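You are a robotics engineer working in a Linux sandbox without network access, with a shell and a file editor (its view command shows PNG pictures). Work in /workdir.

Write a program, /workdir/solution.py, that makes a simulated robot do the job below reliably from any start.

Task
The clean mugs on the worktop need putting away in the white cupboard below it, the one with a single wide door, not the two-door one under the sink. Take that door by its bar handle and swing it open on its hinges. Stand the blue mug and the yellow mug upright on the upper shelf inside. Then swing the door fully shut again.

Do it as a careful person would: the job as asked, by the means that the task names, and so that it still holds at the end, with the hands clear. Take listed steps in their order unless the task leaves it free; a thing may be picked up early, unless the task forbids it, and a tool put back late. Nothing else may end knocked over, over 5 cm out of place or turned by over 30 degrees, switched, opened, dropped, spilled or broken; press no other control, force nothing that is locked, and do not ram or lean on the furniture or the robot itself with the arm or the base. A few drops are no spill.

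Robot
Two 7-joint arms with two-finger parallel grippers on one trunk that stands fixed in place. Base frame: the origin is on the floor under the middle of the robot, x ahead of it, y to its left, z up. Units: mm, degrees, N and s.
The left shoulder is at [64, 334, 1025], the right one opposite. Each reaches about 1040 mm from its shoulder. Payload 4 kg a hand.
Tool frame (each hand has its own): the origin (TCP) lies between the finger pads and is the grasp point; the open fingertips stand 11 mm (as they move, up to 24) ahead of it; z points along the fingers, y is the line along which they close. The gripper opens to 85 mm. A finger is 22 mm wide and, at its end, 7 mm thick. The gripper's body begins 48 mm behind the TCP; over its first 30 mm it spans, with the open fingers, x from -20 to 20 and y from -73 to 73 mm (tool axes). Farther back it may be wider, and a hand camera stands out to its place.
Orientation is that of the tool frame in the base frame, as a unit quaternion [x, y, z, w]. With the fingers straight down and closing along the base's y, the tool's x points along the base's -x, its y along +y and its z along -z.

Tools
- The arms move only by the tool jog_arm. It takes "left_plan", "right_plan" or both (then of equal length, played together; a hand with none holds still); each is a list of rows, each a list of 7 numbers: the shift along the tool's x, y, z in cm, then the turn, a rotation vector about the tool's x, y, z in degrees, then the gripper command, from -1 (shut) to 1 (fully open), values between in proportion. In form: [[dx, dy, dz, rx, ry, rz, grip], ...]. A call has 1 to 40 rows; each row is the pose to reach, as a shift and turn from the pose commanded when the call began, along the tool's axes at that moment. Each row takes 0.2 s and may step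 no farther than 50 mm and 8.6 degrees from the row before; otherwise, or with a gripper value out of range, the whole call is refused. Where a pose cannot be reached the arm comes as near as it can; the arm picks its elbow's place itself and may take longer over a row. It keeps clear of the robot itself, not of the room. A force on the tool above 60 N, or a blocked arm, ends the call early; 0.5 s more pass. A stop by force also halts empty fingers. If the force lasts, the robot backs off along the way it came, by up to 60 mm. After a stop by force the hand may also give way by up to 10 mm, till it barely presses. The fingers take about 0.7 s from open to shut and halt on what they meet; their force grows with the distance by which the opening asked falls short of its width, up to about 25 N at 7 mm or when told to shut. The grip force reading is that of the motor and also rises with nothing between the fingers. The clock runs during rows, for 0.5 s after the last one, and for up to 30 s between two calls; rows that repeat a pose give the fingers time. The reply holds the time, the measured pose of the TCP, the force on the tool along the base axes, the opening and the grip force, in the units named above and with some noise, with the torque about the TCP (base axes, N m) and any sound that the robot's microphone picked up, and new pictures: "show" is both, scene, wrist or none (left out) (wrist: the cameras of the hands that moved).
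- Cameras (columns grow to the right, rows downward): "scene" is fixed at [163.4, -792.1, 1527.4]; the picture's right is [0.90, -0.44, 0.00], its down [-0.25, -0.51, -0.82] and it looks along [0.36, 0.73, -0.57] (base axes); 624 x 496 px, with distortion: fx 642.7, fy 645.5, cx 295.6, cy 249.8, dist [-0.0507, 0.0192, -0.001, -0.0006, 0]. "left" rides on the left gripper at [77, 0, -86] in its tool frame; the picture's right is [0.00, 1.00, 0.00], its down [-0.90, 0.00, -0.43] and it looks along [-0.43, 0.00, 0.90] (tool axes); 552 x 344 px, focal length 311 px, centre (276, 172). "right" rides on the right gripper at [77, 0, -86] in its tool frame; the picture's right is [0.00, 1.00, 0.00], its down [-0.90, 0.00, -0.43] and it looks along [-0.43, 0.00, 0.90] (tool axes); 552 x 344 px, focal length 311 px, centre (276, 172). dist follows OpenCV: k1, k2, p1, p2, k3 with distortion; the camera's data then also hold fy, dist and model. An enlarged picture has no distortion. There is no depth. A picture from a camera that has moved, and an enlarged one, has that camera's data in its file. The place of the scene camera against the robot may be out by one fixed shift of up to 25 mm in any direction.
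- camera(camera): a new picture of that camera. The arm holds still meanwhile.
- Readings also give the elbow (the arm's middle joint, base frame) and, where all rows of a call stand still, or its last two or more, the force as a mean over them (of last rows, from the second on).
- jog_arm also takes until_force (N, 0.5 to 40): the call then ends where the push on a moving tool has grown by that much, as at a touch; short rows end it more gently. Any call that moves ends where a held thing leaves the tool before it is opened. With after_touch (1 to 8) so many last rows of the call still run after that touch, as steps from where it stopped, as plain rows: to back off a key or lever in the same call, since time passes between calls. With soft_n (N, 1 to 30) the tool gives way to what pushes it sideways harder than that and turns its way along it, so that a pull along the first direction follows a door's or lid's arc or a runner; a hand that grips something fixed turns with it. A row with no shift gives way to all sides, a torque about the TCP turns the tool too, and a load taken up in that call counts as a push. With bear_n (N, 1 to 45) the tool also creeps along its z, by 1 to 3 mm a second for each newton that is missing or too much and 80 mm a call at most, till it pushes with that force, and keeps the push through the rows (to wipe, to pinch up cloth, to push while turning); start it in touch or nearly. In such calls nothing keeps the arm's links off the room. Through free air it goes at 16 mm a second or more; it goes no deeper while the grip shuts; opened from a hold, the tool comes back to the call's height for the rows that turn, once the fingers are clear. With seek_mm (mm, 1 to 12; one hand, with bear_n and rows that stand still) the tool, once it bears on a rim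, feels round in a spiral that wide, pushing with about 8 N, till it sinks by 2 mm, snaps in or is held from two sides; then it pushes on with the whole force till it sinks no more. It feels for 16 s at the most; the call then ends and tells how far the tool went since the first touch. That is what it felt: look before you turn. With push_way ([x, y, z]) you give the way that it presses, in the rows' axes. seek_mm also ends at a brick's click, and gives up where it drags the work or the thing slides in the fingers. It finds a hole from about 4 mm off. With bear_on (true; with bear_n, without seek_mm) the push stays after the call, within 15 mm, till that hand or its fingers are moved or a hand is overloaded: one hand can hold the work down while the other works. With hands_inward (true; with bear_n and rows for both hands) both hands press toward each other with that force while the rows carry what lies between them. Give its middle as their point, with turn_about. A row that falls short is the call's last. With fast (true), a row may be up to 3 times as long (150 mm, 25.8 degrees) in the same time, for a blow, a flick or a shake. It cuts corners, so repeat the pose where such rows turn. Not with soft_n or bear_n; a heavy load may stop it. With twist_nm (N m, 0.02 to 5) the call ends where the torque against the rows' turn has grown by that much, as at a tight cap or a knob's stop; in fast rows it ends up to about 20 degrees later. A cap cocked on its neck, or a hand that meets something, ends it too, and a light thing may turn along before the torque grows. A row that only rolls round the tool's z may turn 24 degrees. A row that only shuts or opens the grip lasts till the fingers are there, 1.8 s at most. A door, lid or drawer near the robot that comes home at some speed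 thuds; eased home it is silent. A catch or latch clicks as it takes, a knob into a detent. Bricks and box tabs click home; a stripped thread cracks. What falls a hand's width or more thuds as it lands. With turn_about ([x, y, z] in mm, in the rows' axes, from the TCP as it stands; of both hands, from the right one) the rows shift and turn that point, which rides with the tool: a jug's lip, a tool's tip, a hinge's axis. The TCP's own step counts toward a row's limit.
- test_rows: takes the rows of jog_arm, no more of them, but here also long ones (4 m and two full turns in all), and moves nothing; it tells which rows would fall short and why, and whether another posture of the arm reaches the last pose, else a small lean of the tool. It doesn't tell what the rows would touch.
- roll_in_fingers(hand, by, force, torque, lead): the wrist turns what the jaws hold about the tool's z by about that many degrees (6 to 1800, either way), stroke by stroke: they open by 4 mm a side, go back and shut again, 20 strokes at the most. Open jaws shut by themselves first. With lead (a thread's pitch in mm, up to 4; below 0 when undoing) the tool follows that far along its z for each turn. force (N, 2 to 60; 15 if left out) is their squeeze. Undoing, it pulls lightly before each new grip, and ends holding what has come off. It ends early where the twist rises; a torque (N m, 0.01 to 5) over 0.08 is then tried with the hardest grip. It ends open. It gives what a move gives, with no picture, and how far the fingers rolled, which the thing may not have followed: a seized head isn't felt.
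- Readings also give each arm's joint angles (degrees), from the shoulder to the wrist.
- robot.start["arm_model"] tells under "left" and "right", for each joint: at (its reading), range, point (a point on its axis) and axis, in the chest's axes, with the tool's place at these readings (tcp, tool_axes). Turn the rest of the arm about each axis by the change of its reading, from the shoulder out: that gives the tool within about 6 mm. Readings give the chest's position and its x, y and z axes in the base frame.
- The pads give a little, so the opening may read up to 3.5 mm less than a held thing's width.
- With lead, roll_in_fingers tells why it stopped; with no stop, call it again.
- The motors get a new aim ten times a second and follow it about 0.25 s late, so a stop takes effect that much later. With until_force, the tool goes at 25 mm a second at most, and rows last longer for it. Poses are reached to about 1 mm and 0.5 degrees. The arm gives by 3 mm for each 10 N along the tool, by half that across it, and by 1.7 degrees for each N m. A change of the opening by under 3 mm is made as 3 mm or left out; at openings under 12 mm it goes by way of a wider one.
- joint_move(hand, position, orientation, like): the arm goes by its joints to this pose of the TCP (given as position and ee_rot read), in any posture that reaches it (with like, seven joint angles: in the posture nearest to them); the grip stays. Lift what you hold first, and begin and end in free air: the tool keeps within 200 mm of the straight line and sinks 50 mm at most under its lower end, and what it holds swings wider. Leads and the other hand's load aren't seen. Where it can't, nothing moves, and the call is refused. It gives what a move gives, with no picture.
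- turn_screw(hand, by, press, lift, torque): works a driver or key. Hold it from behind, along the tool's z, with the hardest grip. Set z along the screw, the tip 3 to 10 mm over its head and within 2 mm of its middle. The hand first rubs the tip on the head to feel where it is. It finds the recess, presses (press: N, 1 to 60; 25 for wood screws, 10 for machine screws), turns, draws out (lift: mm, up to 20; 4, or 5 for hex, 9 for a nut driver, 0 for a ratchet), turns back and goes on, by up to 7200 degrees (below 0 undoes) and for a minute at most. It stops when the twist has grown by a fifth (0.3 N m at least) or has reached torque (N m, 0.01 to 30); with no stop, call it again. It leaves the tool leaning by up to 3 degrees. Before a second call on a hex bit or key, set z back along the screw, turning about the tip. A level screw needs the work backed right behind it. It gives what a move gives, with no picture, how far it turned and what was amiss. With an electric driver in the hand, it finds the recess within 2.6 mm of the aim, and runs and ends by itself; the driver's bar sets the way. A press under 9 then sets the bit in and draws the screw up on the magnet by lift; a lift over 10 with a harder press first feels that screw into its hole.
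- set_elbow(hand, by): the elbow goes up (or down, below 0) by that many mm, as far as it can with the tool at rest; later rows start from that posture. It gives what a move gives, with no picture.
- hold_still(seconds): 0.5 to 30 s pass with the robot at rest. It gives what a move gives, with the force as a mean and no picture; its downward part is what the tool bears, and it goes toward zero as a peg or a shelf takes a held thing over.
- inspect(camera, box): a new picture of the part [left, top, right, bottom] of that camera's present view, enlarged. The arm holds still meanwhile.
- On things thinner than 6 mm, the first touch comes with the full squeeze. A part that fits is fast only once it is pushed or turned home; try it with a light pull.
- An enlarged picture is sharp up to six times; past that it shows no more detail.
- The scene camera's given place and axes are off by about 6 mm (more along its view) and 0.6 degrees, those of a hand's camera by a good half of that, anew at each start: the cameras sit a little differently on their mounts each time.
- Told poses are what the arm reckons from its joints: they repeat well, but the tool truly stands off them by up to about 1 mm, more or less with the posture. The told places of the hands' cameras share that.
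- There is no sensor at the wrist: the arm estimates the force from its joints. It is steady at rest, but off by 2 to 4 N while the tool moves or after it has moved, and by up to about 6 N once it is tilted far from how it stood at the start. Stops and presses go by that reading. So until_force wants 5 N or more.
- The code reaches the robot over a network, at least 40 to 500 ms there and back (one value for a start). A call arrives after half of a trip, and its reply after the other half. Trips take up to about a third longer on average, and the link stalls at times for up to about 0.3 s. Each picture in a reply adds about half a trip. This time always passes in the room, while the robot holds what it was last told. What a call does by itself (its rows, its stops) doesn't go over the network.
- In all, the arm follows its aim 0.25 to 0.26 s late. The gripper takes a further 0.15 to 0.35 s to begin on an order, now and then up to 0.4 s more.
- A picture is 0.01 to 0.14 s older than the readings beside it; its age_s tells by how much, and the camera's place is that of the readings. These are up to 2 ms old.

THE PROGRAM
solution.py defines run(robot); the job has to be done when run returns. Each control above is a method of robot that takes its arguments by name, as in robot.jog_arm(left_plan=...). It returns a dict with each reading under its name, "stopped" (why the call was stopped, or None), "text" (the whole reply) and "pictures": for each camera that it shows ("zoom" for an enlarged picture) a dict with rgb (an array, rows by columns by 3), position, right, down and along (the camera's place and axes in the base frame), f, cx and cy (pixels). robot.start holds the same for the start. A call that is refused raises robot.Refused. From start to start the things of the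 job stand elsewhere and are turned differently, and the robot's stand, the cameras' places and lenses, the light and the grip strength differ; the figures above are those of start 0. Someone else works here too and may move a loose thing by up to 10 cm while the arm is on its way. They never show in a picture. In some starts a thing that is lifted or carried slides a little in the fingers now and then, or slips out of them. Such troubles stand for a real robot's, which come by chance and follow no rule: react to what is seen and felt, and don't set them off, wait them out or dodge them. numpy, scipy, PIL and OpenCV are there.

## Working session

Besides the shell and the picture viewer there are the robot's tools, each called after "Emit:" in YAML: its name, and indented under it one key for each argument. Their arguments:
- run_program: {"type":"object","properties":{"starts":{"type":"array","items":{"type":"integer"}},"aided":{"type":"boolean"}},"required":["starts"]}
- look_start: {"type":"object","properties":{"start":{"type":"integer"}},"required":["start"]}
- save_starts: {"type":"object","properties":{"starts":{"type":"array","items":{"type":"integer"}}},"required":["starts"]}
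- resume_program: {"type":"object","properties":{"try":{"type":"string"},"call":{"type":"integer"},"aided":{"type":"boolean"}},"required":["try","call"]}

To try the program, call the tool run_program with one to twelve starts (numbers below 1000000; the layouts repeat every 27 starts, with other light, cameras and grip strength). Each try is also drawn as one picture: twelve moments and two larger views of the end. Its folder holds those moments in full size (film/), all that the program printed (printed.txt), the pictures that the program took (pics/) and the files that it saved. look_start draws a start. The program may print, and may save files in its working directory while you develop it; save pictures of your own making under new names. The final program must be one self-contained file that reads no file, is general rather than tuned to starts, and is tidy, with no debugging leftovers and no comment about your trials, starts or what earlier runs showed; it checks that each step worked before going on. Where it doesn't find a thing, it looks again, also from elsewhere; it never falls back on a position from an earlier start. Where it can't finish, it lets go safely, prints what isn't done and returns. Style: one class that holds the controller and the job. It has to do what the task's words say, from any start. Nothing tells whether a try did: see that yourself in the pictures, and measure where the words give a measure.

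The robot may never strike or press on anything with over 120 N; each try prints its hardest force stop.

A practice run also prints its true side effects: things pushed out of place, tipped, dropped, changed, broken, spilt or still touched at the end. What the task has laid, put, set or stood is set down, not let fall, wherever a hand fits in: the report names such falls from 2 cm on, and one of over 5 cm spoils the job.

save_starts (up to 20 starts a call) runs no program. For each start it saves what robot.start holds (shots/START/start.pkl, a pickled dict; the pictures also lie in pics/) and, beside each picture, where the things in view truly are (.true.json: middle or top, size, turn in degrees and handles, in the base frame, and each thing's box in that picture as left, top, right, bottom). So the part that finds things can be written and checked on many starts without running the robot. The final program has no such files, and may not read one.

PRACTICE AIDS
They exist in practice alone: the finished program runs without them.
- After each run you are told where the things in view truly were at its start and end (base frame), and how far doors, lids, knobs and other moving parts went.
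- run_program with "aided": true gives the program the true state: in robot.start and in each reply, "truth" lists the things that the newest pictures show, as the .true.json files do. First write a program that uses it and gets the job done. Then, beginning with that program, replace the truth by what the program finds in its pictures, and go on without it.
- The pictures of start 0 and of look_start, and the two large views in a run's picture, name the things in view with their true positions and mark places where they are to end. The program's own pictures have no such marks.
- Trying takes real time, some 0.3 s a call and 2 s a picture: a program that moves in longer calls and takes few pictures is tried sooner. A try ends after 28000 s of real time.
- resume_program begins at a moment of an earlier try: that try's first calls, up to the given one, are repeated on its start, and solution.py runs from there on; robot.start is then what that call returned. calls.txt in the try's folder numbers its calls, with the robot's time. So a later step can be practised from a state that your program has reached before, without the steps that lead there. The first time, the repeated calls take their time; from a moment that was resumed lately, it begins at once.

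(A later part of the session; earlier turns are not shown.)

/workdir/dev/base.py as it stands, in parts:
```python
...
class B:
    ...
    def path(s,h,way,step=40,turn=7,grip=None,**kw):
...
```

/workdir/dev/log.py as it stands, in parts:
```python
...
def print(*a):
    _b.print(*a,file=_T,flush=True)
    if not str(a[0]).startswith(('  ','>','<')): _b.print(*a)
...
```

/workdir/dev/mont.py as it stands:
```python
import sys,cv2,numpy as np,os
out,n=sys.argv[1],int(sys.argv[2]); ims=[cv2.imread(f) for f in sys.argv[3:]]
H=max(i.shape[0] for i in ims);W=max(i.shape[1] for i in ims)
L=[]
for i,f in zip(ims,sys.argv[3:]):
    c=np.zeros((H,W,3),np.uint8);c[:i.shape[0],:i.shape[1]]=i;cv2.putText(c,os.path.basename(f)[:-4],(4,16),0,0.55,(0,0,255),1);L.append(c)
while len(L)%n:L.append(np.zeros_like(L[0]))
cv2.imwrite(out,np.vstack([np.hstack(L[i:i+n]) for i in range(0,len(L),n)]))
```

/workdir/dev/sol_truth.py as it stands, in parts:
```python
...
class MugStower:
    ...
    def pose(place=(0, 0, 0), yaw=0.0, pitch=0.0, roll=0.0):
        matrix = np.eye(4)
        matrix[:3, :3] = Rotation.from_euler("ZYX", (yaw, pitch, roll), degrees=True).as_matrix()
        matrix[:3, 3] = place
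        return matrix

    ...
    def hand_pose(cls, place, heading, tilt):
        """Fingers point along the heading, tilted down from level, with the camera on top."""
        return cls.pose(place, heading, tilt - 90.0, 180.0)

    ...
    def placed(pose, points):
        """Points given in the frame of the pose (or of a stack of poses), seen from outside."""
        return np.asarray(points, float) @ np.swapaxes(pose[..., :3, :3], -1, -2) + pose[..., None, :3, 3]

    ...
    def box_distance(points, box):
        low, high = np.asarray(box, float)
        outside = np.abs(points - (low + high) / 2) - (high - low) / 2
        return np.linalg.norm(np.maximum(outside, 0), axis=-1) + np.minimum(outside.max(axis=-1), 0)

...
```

View /workdir/dev/m.png

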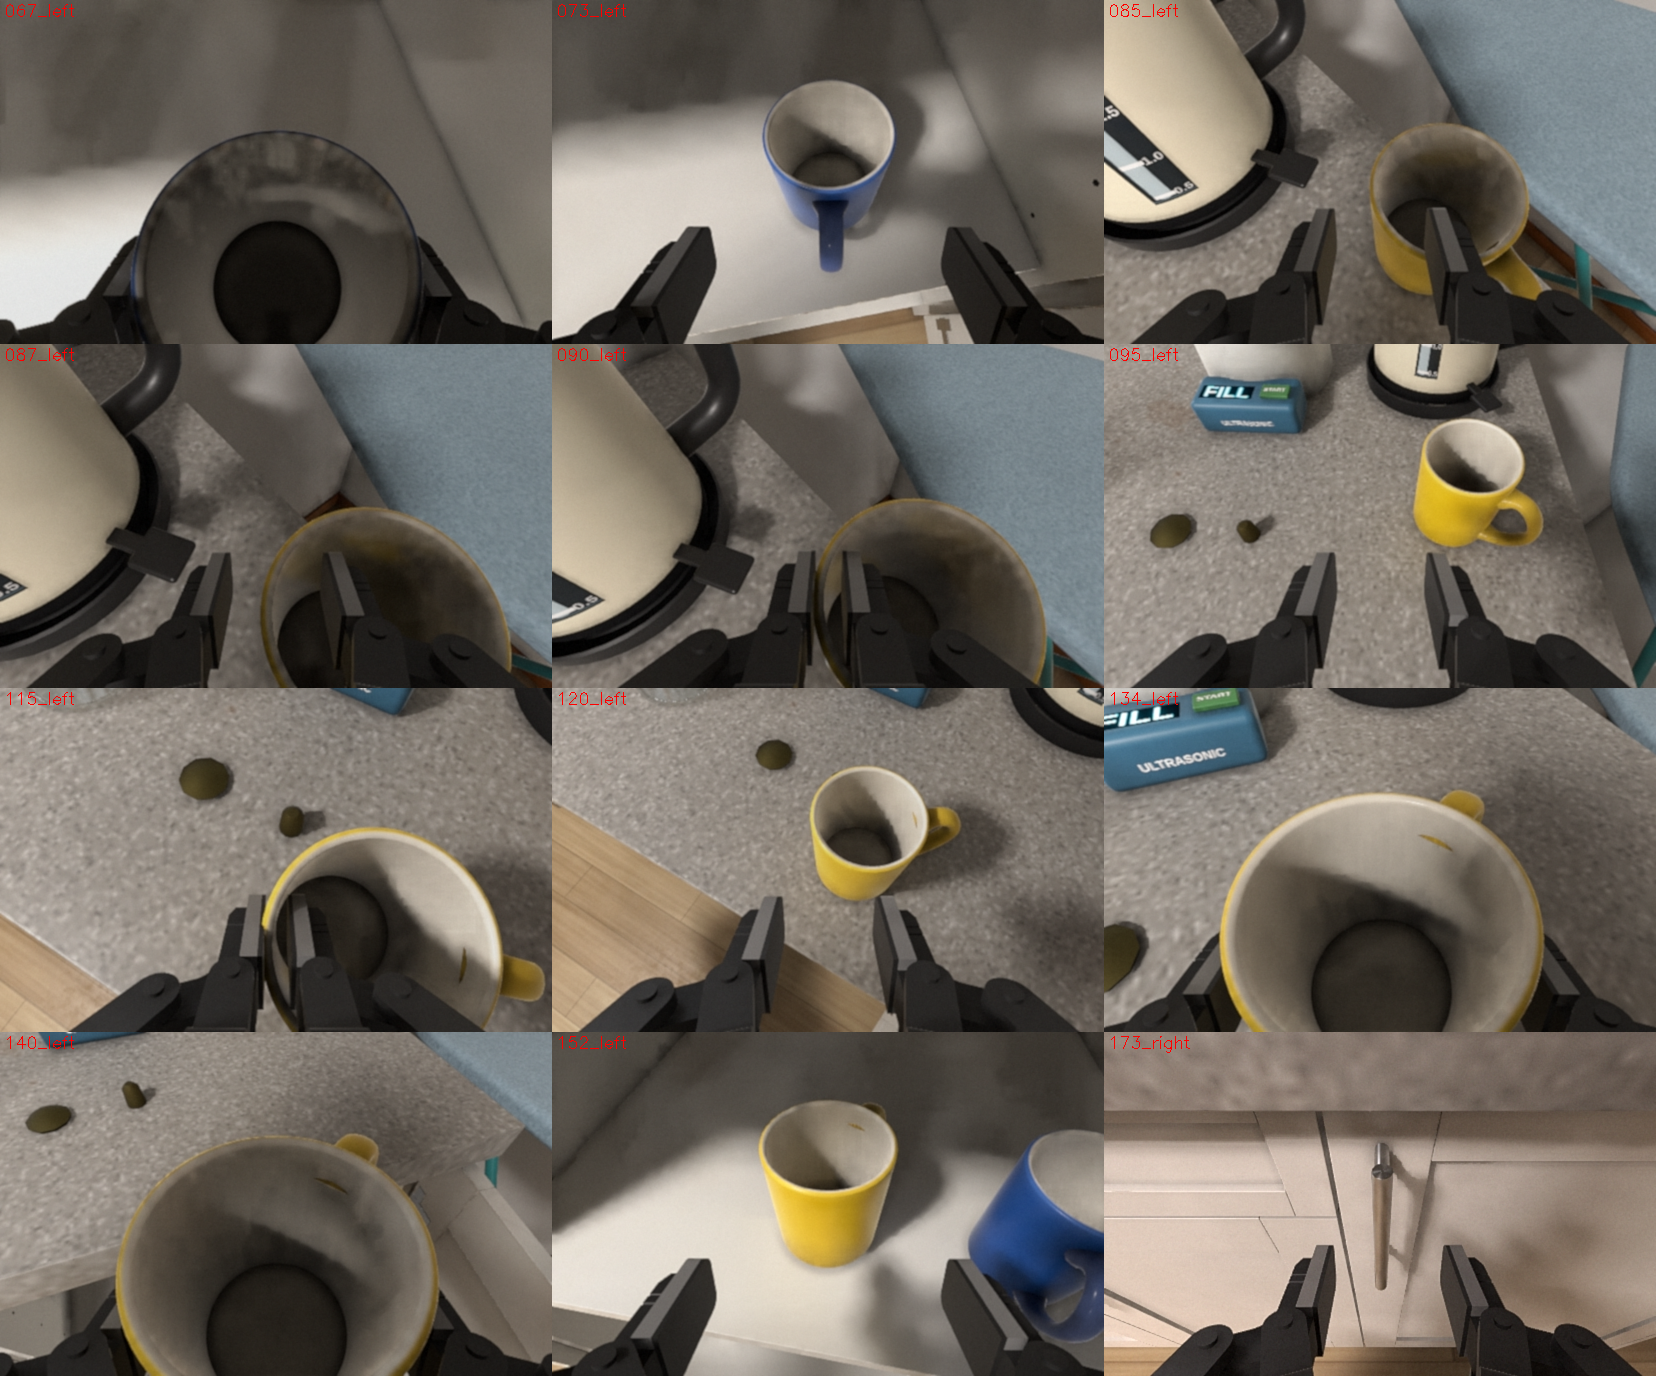

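```bash
cd /workdir; cat > dev/hd.py <<'E'
import numpy as np,sys
sys.path.insert(0,'dev')
from sol_truth import MugStower as M
H=np.array(M.MUG_HANDLE,float); t=np.linspace(0,len(H)-1,60); H=np.c_[np.interp(t,range(len(H)),H[:,0]),np.interp(t,range(len(H)),H[:,1])]
P=np.array([(r,y,z) for r,z in H for y in(-2,2)])
boxes=[((-11,39,-500),(11,55,14)),((-20,30,-500),(20,73,-28)),((-20,-73,-500),(20,73,-50)),((-38,-40,-500),(38,40,-70))]
a=np.radians(np.arange(0,360,5)); rim=np.c_[39.3*np.cos(a),39.3*np.sin(a),np.full(72,95)]
for tilt,depth in ((20,34),(30,34),(30,22),(40,22),(40,18),(45,20),(50,22),(50,18),(55,20),(60,22),(60,18),(70,22),(45,30),(60,30)):
    g=M.pose((0,0,95-depth))@M.hand_pose((-2,0,0),0,tilt); row=[]
    for off in (45,54,60,65,120,125,130,135,140,145,150,156,165,180):
        p=M.placed(np.linalg.inv(g)@M.pose(yaw=off),P); p[:,1]=abs(p[:,1])
        row.append(min(M.box_distance(p,b).min() for b in boxes)-4.5)
    print(tilt,depth,np.round(row),'rim z %.0f'%M.placed(np.linalg.inv(g),rim)[:,2].min())
E
python dev/hd.py; cat dev/p1_head.py dev/p2_truth.py dev/p3_job.py > dev/sol_truth.py; python dev/offplan.py $(seq 0 17) | cut -c1-170
```

```text
20 34 [ 13.   8.   5.   4. -11. -15. -19. -20. -18. -14. -11. -13. -15. -16.] rim z -47
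30 34 [ 14.  10.   7.   5. -12. -14. -18. -18. -15. -12.  -8.  -9. -11. -11.] rim z -49
30 22 [ 10.   4.  -0.  -3. -11.  -9. -11. -11. -11.  -8.  -5.  -2.  -3.  -4.] rim z -43
40 22 [10.  4.  1. -2. -8. -6. -7. -8. -8. -6. -2.  3.  4.  4.] rim z -43
40 18 [10.  4. -1. -4. -5. -3. -5. -5. -5. -4. -0.  4.  8.  8.] rim z -40
45 20 [10.  4.  1. -2. -5. -3. -4. -5. -4. -3.  1.  5. 10. 10.] rim z -41
50 22 [11.  6.  2. -0. -5. -2. -4. -4. -3. -2.  2.  6. 12. 13.] rim z -41
50 18 [10.  4.  1. -2. -3.  0. -0. -0.  0.  1.  4.  8. 15. 17.] rim z -38
55 20 [11.  6.  2. -1. -3.  0.  1.  1.  1.  3.  5.  9. 15. 19.] rim z -38
60 22 [13.  7.  4.  1. -2.  1.  1.  2.  3.  4.  6. 10. 16. 21.] rim z -38
60 18 [12.  6.  2. -1. -0.  3.  5.  5.  6.  7.  9. 12. 18. 25.] rim z -34
70 22 [14.  9.  5.  2. -0.  3.  7.  8.  8. 10. 12. 15. 20. 29.] rim z -33
45 30 [ 14.  10.   6.   4. -11.  -9. -12. -12.  -9.  -7.  -3.   1.   0.   0.] rim z -48
60 30 [16. 11.  7.  4. -6. -5. -6. -5. -5. -1.  2.  7. 13. 14.] rim z -45
0 [ 768. -358.] door left 75/75 0 0 70 (0, 40) [  44.   12.   17.  107. -104.  -22.   87.] merit 87 1.8s
     blue [ 11. 292.] yaw -61 left open 85.0 head -30.0 gcost 0 room 40 lift 940.0 to [125. 395. 520.] -41 2.1s
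     yellow [17. 43.] yaw 101 right open 85.0 head -65.0 gcost 12 room 21 lift 940.0 to [125. 170. 520.] 156 1.0s
1 [867.  78.] door right 82/82 0 0 70 (0, -40) [  69.   31.   -3.   77. -119.  -27.  109.] merit 92 1.8s
     blue [104. 227.] yaw 157 left open 85.0 head -25.0 gcost 9 room 21 lift 940.0 to [125. 170. 520.] 172 1.0s
     yellow [188.  23.] yaw 176 left open 36.0 head -40.0 gcost 6 room 22 lift 928.0 to [ 45. 250. 910.] -114 0.9s
     yellow [ 45. 250.] yaw -114 left open 85.0 head -70.0 gcost 3 room 28 lift 940.0 to [125. 320. 520.] -54 1.0s
2 [ 718. -308.] door left 62/62 15 0 70 (0, -40) [  37.   11.   -3.  108. -105.  -47.   77.] merit 72 1.8s
     blue [ 42. 190.] yaw -161 left open 85.0 head 15.0 gcost 9 room 20 lift 940.0 to [125. 395. 520.] 174 1.1s
     yellow [179. 180.] yaw -99 left open 85.0 head -50.0 gcost 4 room 25 lift 940.0 to [125. 170. 520.] -79 1.0s
3 [867.   7.] door right 82/82 0 0 70 (0, -40) [  74.   23.   10.   92. -119.  -18.  106.] merit 94 1.7s
     blue [169. 222.] yaw -72 left open 85.0 head -45.0 gcost 0 room 28 lift 940.0 to [125. 170. 520.] -37 3.9s
     yellow [179.  23.] yaw 162 left open 36.0 head -50.0 gcost 6 room 25 lift 928.0 to [ 45. 250. 910.] -128 4.3s
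     yellow [ 45. 250.] yaw -128 left open 85.0 head -75.0 gcost 5 room 18 lift 940.0 to [125. 320. 520.] -63 1.1s
4 [867. -64.] door right 82/82 0 0 70 (-30, -40) [ 42.  17. -27. 102. -94. -24.  90.] merit 94 1.8s
     yellow [34. 62.] yaw -11 left open 85.0 head -20.0 gcost 0 room 40 lift 940.0 to [125. 170. 520.] -1 3.6s
     blue [143. 226.] yaw -158 right open 85.0 head 10.0 gcost 12 room 21 lift 940.0 to [125. 320. 520.] -178 2.3s
5 [ 768. -408.] door left 75/75 0 0 80 (-30, 40) [  4.  21. -44. 101.  88.  46. -98.] merit 86 1.8s
     yellow [51. 37.] yaw -4 right open 85.0 head 30.0 gcost 0 room 20 lift 940.0 to [125. 170. 520.] -44 2.3s
     blue [ 40. 185.] yaw -85 left open 85.0 head -50.0 gcost 0 room 40 lift 940.0 to [125. 395. 520.] -45 1.0s
6 [ 768. -408.] door left 75/75 0 0 80 (-30, -40) [  4.  21. -44. 101. -92. -46.  82.] merit 86 1.8s
     yellow [79. 36.] yaw 2 right open 85.0 head 0.0 gcost 0 room 33 lift 940.0 to [125. 170. 520.] -8 2.1s
     blue [ 22. 313.] yaw -177 left open 85.0 head 5.0 gcost 9 room 21 lift 940.0 to [125. 395. 520.] 168 0.9s
7 [867.  78.] door right 82/82 15 0 70 (-30, 40) [  80.   30.   32.   83.  119.  -17. -130.] merit 92 1.8s
     blue [ 1. 12.] yaw 2 left open 85.0 head -10.0 gcost 0 room 29 lift 940.0 to [125. 170. 520.] 2 4.2s
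     yellow [184.  28.] yaw 172 left open 36.0 head -40.0 gcost 6 room 26 lift 928.0 to [ 45. 250. 910.] -118 4.0s
     yellow [ 45. 250.] yaw -118 left open 85.0 head -70.0 gcost 4 room 28 lift 940.0 to [125. 320. 520.] -58 1.0s
8 [ 768. -458.] door left 72/75 0 -15 80 (-30, -40) [ 11.  26. -45.  95. -92. -54.  82.] merit 80 1.8s
     blue [ 13. 276.] yaw -50 left open 85.0 head -15.0 gcost 0 room 31 lift 940.0 to [125. 395. 520.] -65 2.6s
     yellow [114.  92.] yaw -142 right open 85.0 head 40.0 gcost 9 room 21 lift 940.0 to [125. 245. 520.] 168 0.9s
9 [ 768. -358.] door left 75/75 0 0 70 (0, 40) [  44.   12.   17.  107. -104.  -22.   87.] merit 87 1.8s
     blue [ 28. 283.] yaw 116 right open 85.0 head 75.0 gcost 2 room 18 lift 940.0 to [125. 170. 520.] 31 3.5s
     yellow [175.  60.] yaw -140 right open 85.0 head 35.0 gcost 9 room 21 lift 940.0 to [125. 395. 520.] -165 0.9s
10 [ 768. -308.] door left 75/75 0 0 70 (0, 40) [  46.   10.   27.  111. -102.  -15.   88.] merit 87 1.8s
     yellow [121.  73.] yaw 140 right open 85.0 head -40.0 gcost 8 room 14 lift 940.0 to [125. 170. 520.] 170 1.1s
     blue [ 82. 204.] yaw 90 right open 85.0 head 55.0 gcost 0 room 18 lift 1035.0 to [125. 320. 520.] 45 6.3s
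11 [867. -64.] door right 82/82 0 0 70 (-30, -40) [ 42.  17. -27. 102. -94. -24.  90.] merit 94 1.7s
     blue [ 80. 174.] yaw -25 left open 85.0 head 0.0 gcost 0 room 27 lift 940.0 to [125. 170. 520.] -35 2.1s
     yellow [47. 33.] yaw -164 right open 85.0 head 10.0 gcost 10 room 21 lift 940.0 to [125. 320. 520.] 176 0.9s
12 [ 768. -358.] door left 75/75 0 0 70 (0, 40) [  44.   12.   17.  107. -104.  -22.   87.] merit 87 1.8s
     blue [ 93. 179.] yaw 104 right open 85.0 head 55.0 gcost 4 room 22 lift 940.0 to [125. 170. 520.] 39 1.9s
     yellow [175.  60.] yaw -140 right open 85.0 head 35.0 gcost 9 room 21 lift 940.0 to [125. 395. 520.] -165 0.9s
13 [867.  78.] door right 82/82 0 0 70 (0, -40) [  69.   31.   -3.   77. -119.  -27.  109.] merit 92 1.7s
     blue [27. 17.] yaw 180 left open 85.0 head -15.0 gcost 12 room 21 lift 940.0 to [125. 170. 520.] -175 4.2s
     yellow [151.   8.] yaw 94 left open 85.0 head -70.0 gcost 13 room 21 lift 940.0 to [125. 320. 520.] 174 2.6s
14 [ 718. -358.] door left 62/62 0 0 70 (-30, -40) [ -5.  11. -45. 112. -93. -38.  79.] merit 74 1.8s
     yellow [ 28. 208.] yaw 126 right open 85.0 head 75.0 gcost 5 room 29 lift 940.0 to [125. 170. 520.] 21 2.2s
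     blue [153. 225.] yaw 28 left open 85.0 head -5.0 gcost 0 room 40 lift 940.0 to [125. 320. 520.] 23 1.2s
15 [ 867. -134.] door right 82/82 0 15 70 (-30, -40) [ 40.   8. -20. 112. -91. -14.  86.] merit 93 1.7s
     blue [143. 236.] yaw -147 right open 85.0 head 20.0 gcost 12 room 21 lift 940.0 to [125. 170. 520.] -177 1.5s
     yellow [174.  60.] yaw -140 left open 36.0 head -60.0 gcost 6 room 24 lift 928.0 to [ 45. 250. 910.] -80 1.8s
     yellow [ 45. 250.] yaw -80 left open 85.0 head -45.0 gcost 0 room 40 lift 940.0 to [125. 320. 520.] -45 1.0s
16 [ 768. -358.] door left 75/75 0 0 70 (0, 40) [  44.   12.   17.  107. -104.  -22.   87.] merit 87 1.7s
     yellow [88. 22.] yaw 15 right open 85.0 head 0.0 gcost 0 room 23 lift 940.0 to [125. 170. 520.] 5 3.2s
     blue [ 32. 228.] yaw -150 right open 85.0 head 30.0 gcost 8 room 21 lift 940.0 to [125. 320. 520.] -170 2.1s
17 [867. -63.] door right 82/82 0 0 70 (-30, -40) [ 42.  17. -27. 102. -94. -24.  90.] merit 94 1.7s
     blue [ 96. 211.] yaw 15 left open 85.0 head 0.0 gcost 0 room 40 lift 940.0 to [125. 170. 520.] 5 3.0s
     yellow [45. 30.] yaw 1 right open 85.0 head 0.0 gcost 0 room 40 lift 940.0 to [125. 320. 520.] -9 1.9s
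```

```bash
cd /workdir; sed -i 's/for tilt,depth in .*/for tilt,depth in ((20,10),(25,12),(25,14),(30,12),(30,14),(30,16),(35,14),(35,16),(40,14),(40,16),(45,14),(50,14),(60,14)):/; s/(-2,0,0)/(-4,0,0)/' dev/hd.py; python dev/hd.py
```

```text
20 10 [16. 10.  6.  3. -5. -4. -6. -8. -8. -7. -4.  1.  1. -0.] rim z -37
25 12 [15.  9.  5.  2. -6. -4. -5. -7. -7. -6. -3.  2.  3.  2.] rim z -37
25 14 [14.  8.  4.  1. -7. -6. -7. -8. -9. -7. -4.  1.  1.  1.] rim z -38
30 12 [14.  8.  5.  2. -4. -3. -4. -5. -6. -5. -2.  3.  7.  6.] rim z -37
30 14 [13.  7.  4.  1. -6. -4. -5. -7. -7. -6. -3.  2.  5.  4.] rim z -38
30 16 [13.  7.  3. -0. -8. -6. -6. -8. -8. -7. -4.  2.  3.  3.] rim z -39
35 14 [13.  7.  3. -0. -5. -3. -3. -5. -5. -4. -1.  4.  9.  8.] rim z -37
35 16 [12.  6.  2. -1. -6. -4. -4. -6. -6. -5. -2.  3.  7.  6.] rim z -38
40 14 [12.  6.  2. -1. -4. -1. -1. -2. -2. -1.  1.  5. 12. 12.] rim z -36
40 16 [12.  6.  1. -2. -5. -3. -2. -4. -4. -3. -0.  4. 11. 10.] rim z -37
45 14 [12.  6.  2. -2. -3. -0.  2.  1.  1.  1.  3.  7. 14. 16.] rim z -35
50 14 [12.  6.  1. -2. -2.  1.  4.  4.  4.  4.  6.  9. 15. 20.] rim z -33
60 14 [12.  6.  2. -1. -0.  3.  6.  9. 10. 10. 12. 14. 19. 29.] rim z -30
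```

```bash
cd /workdir; python dev/mont.py dev/m.png 3 $(for s in 0 1 2 15; do echo shots/$s/pics/000_left.png shots/$s/pics/000_right.png shots/$s/pics/000_scene.png; done)
```

```text
(no output)
```

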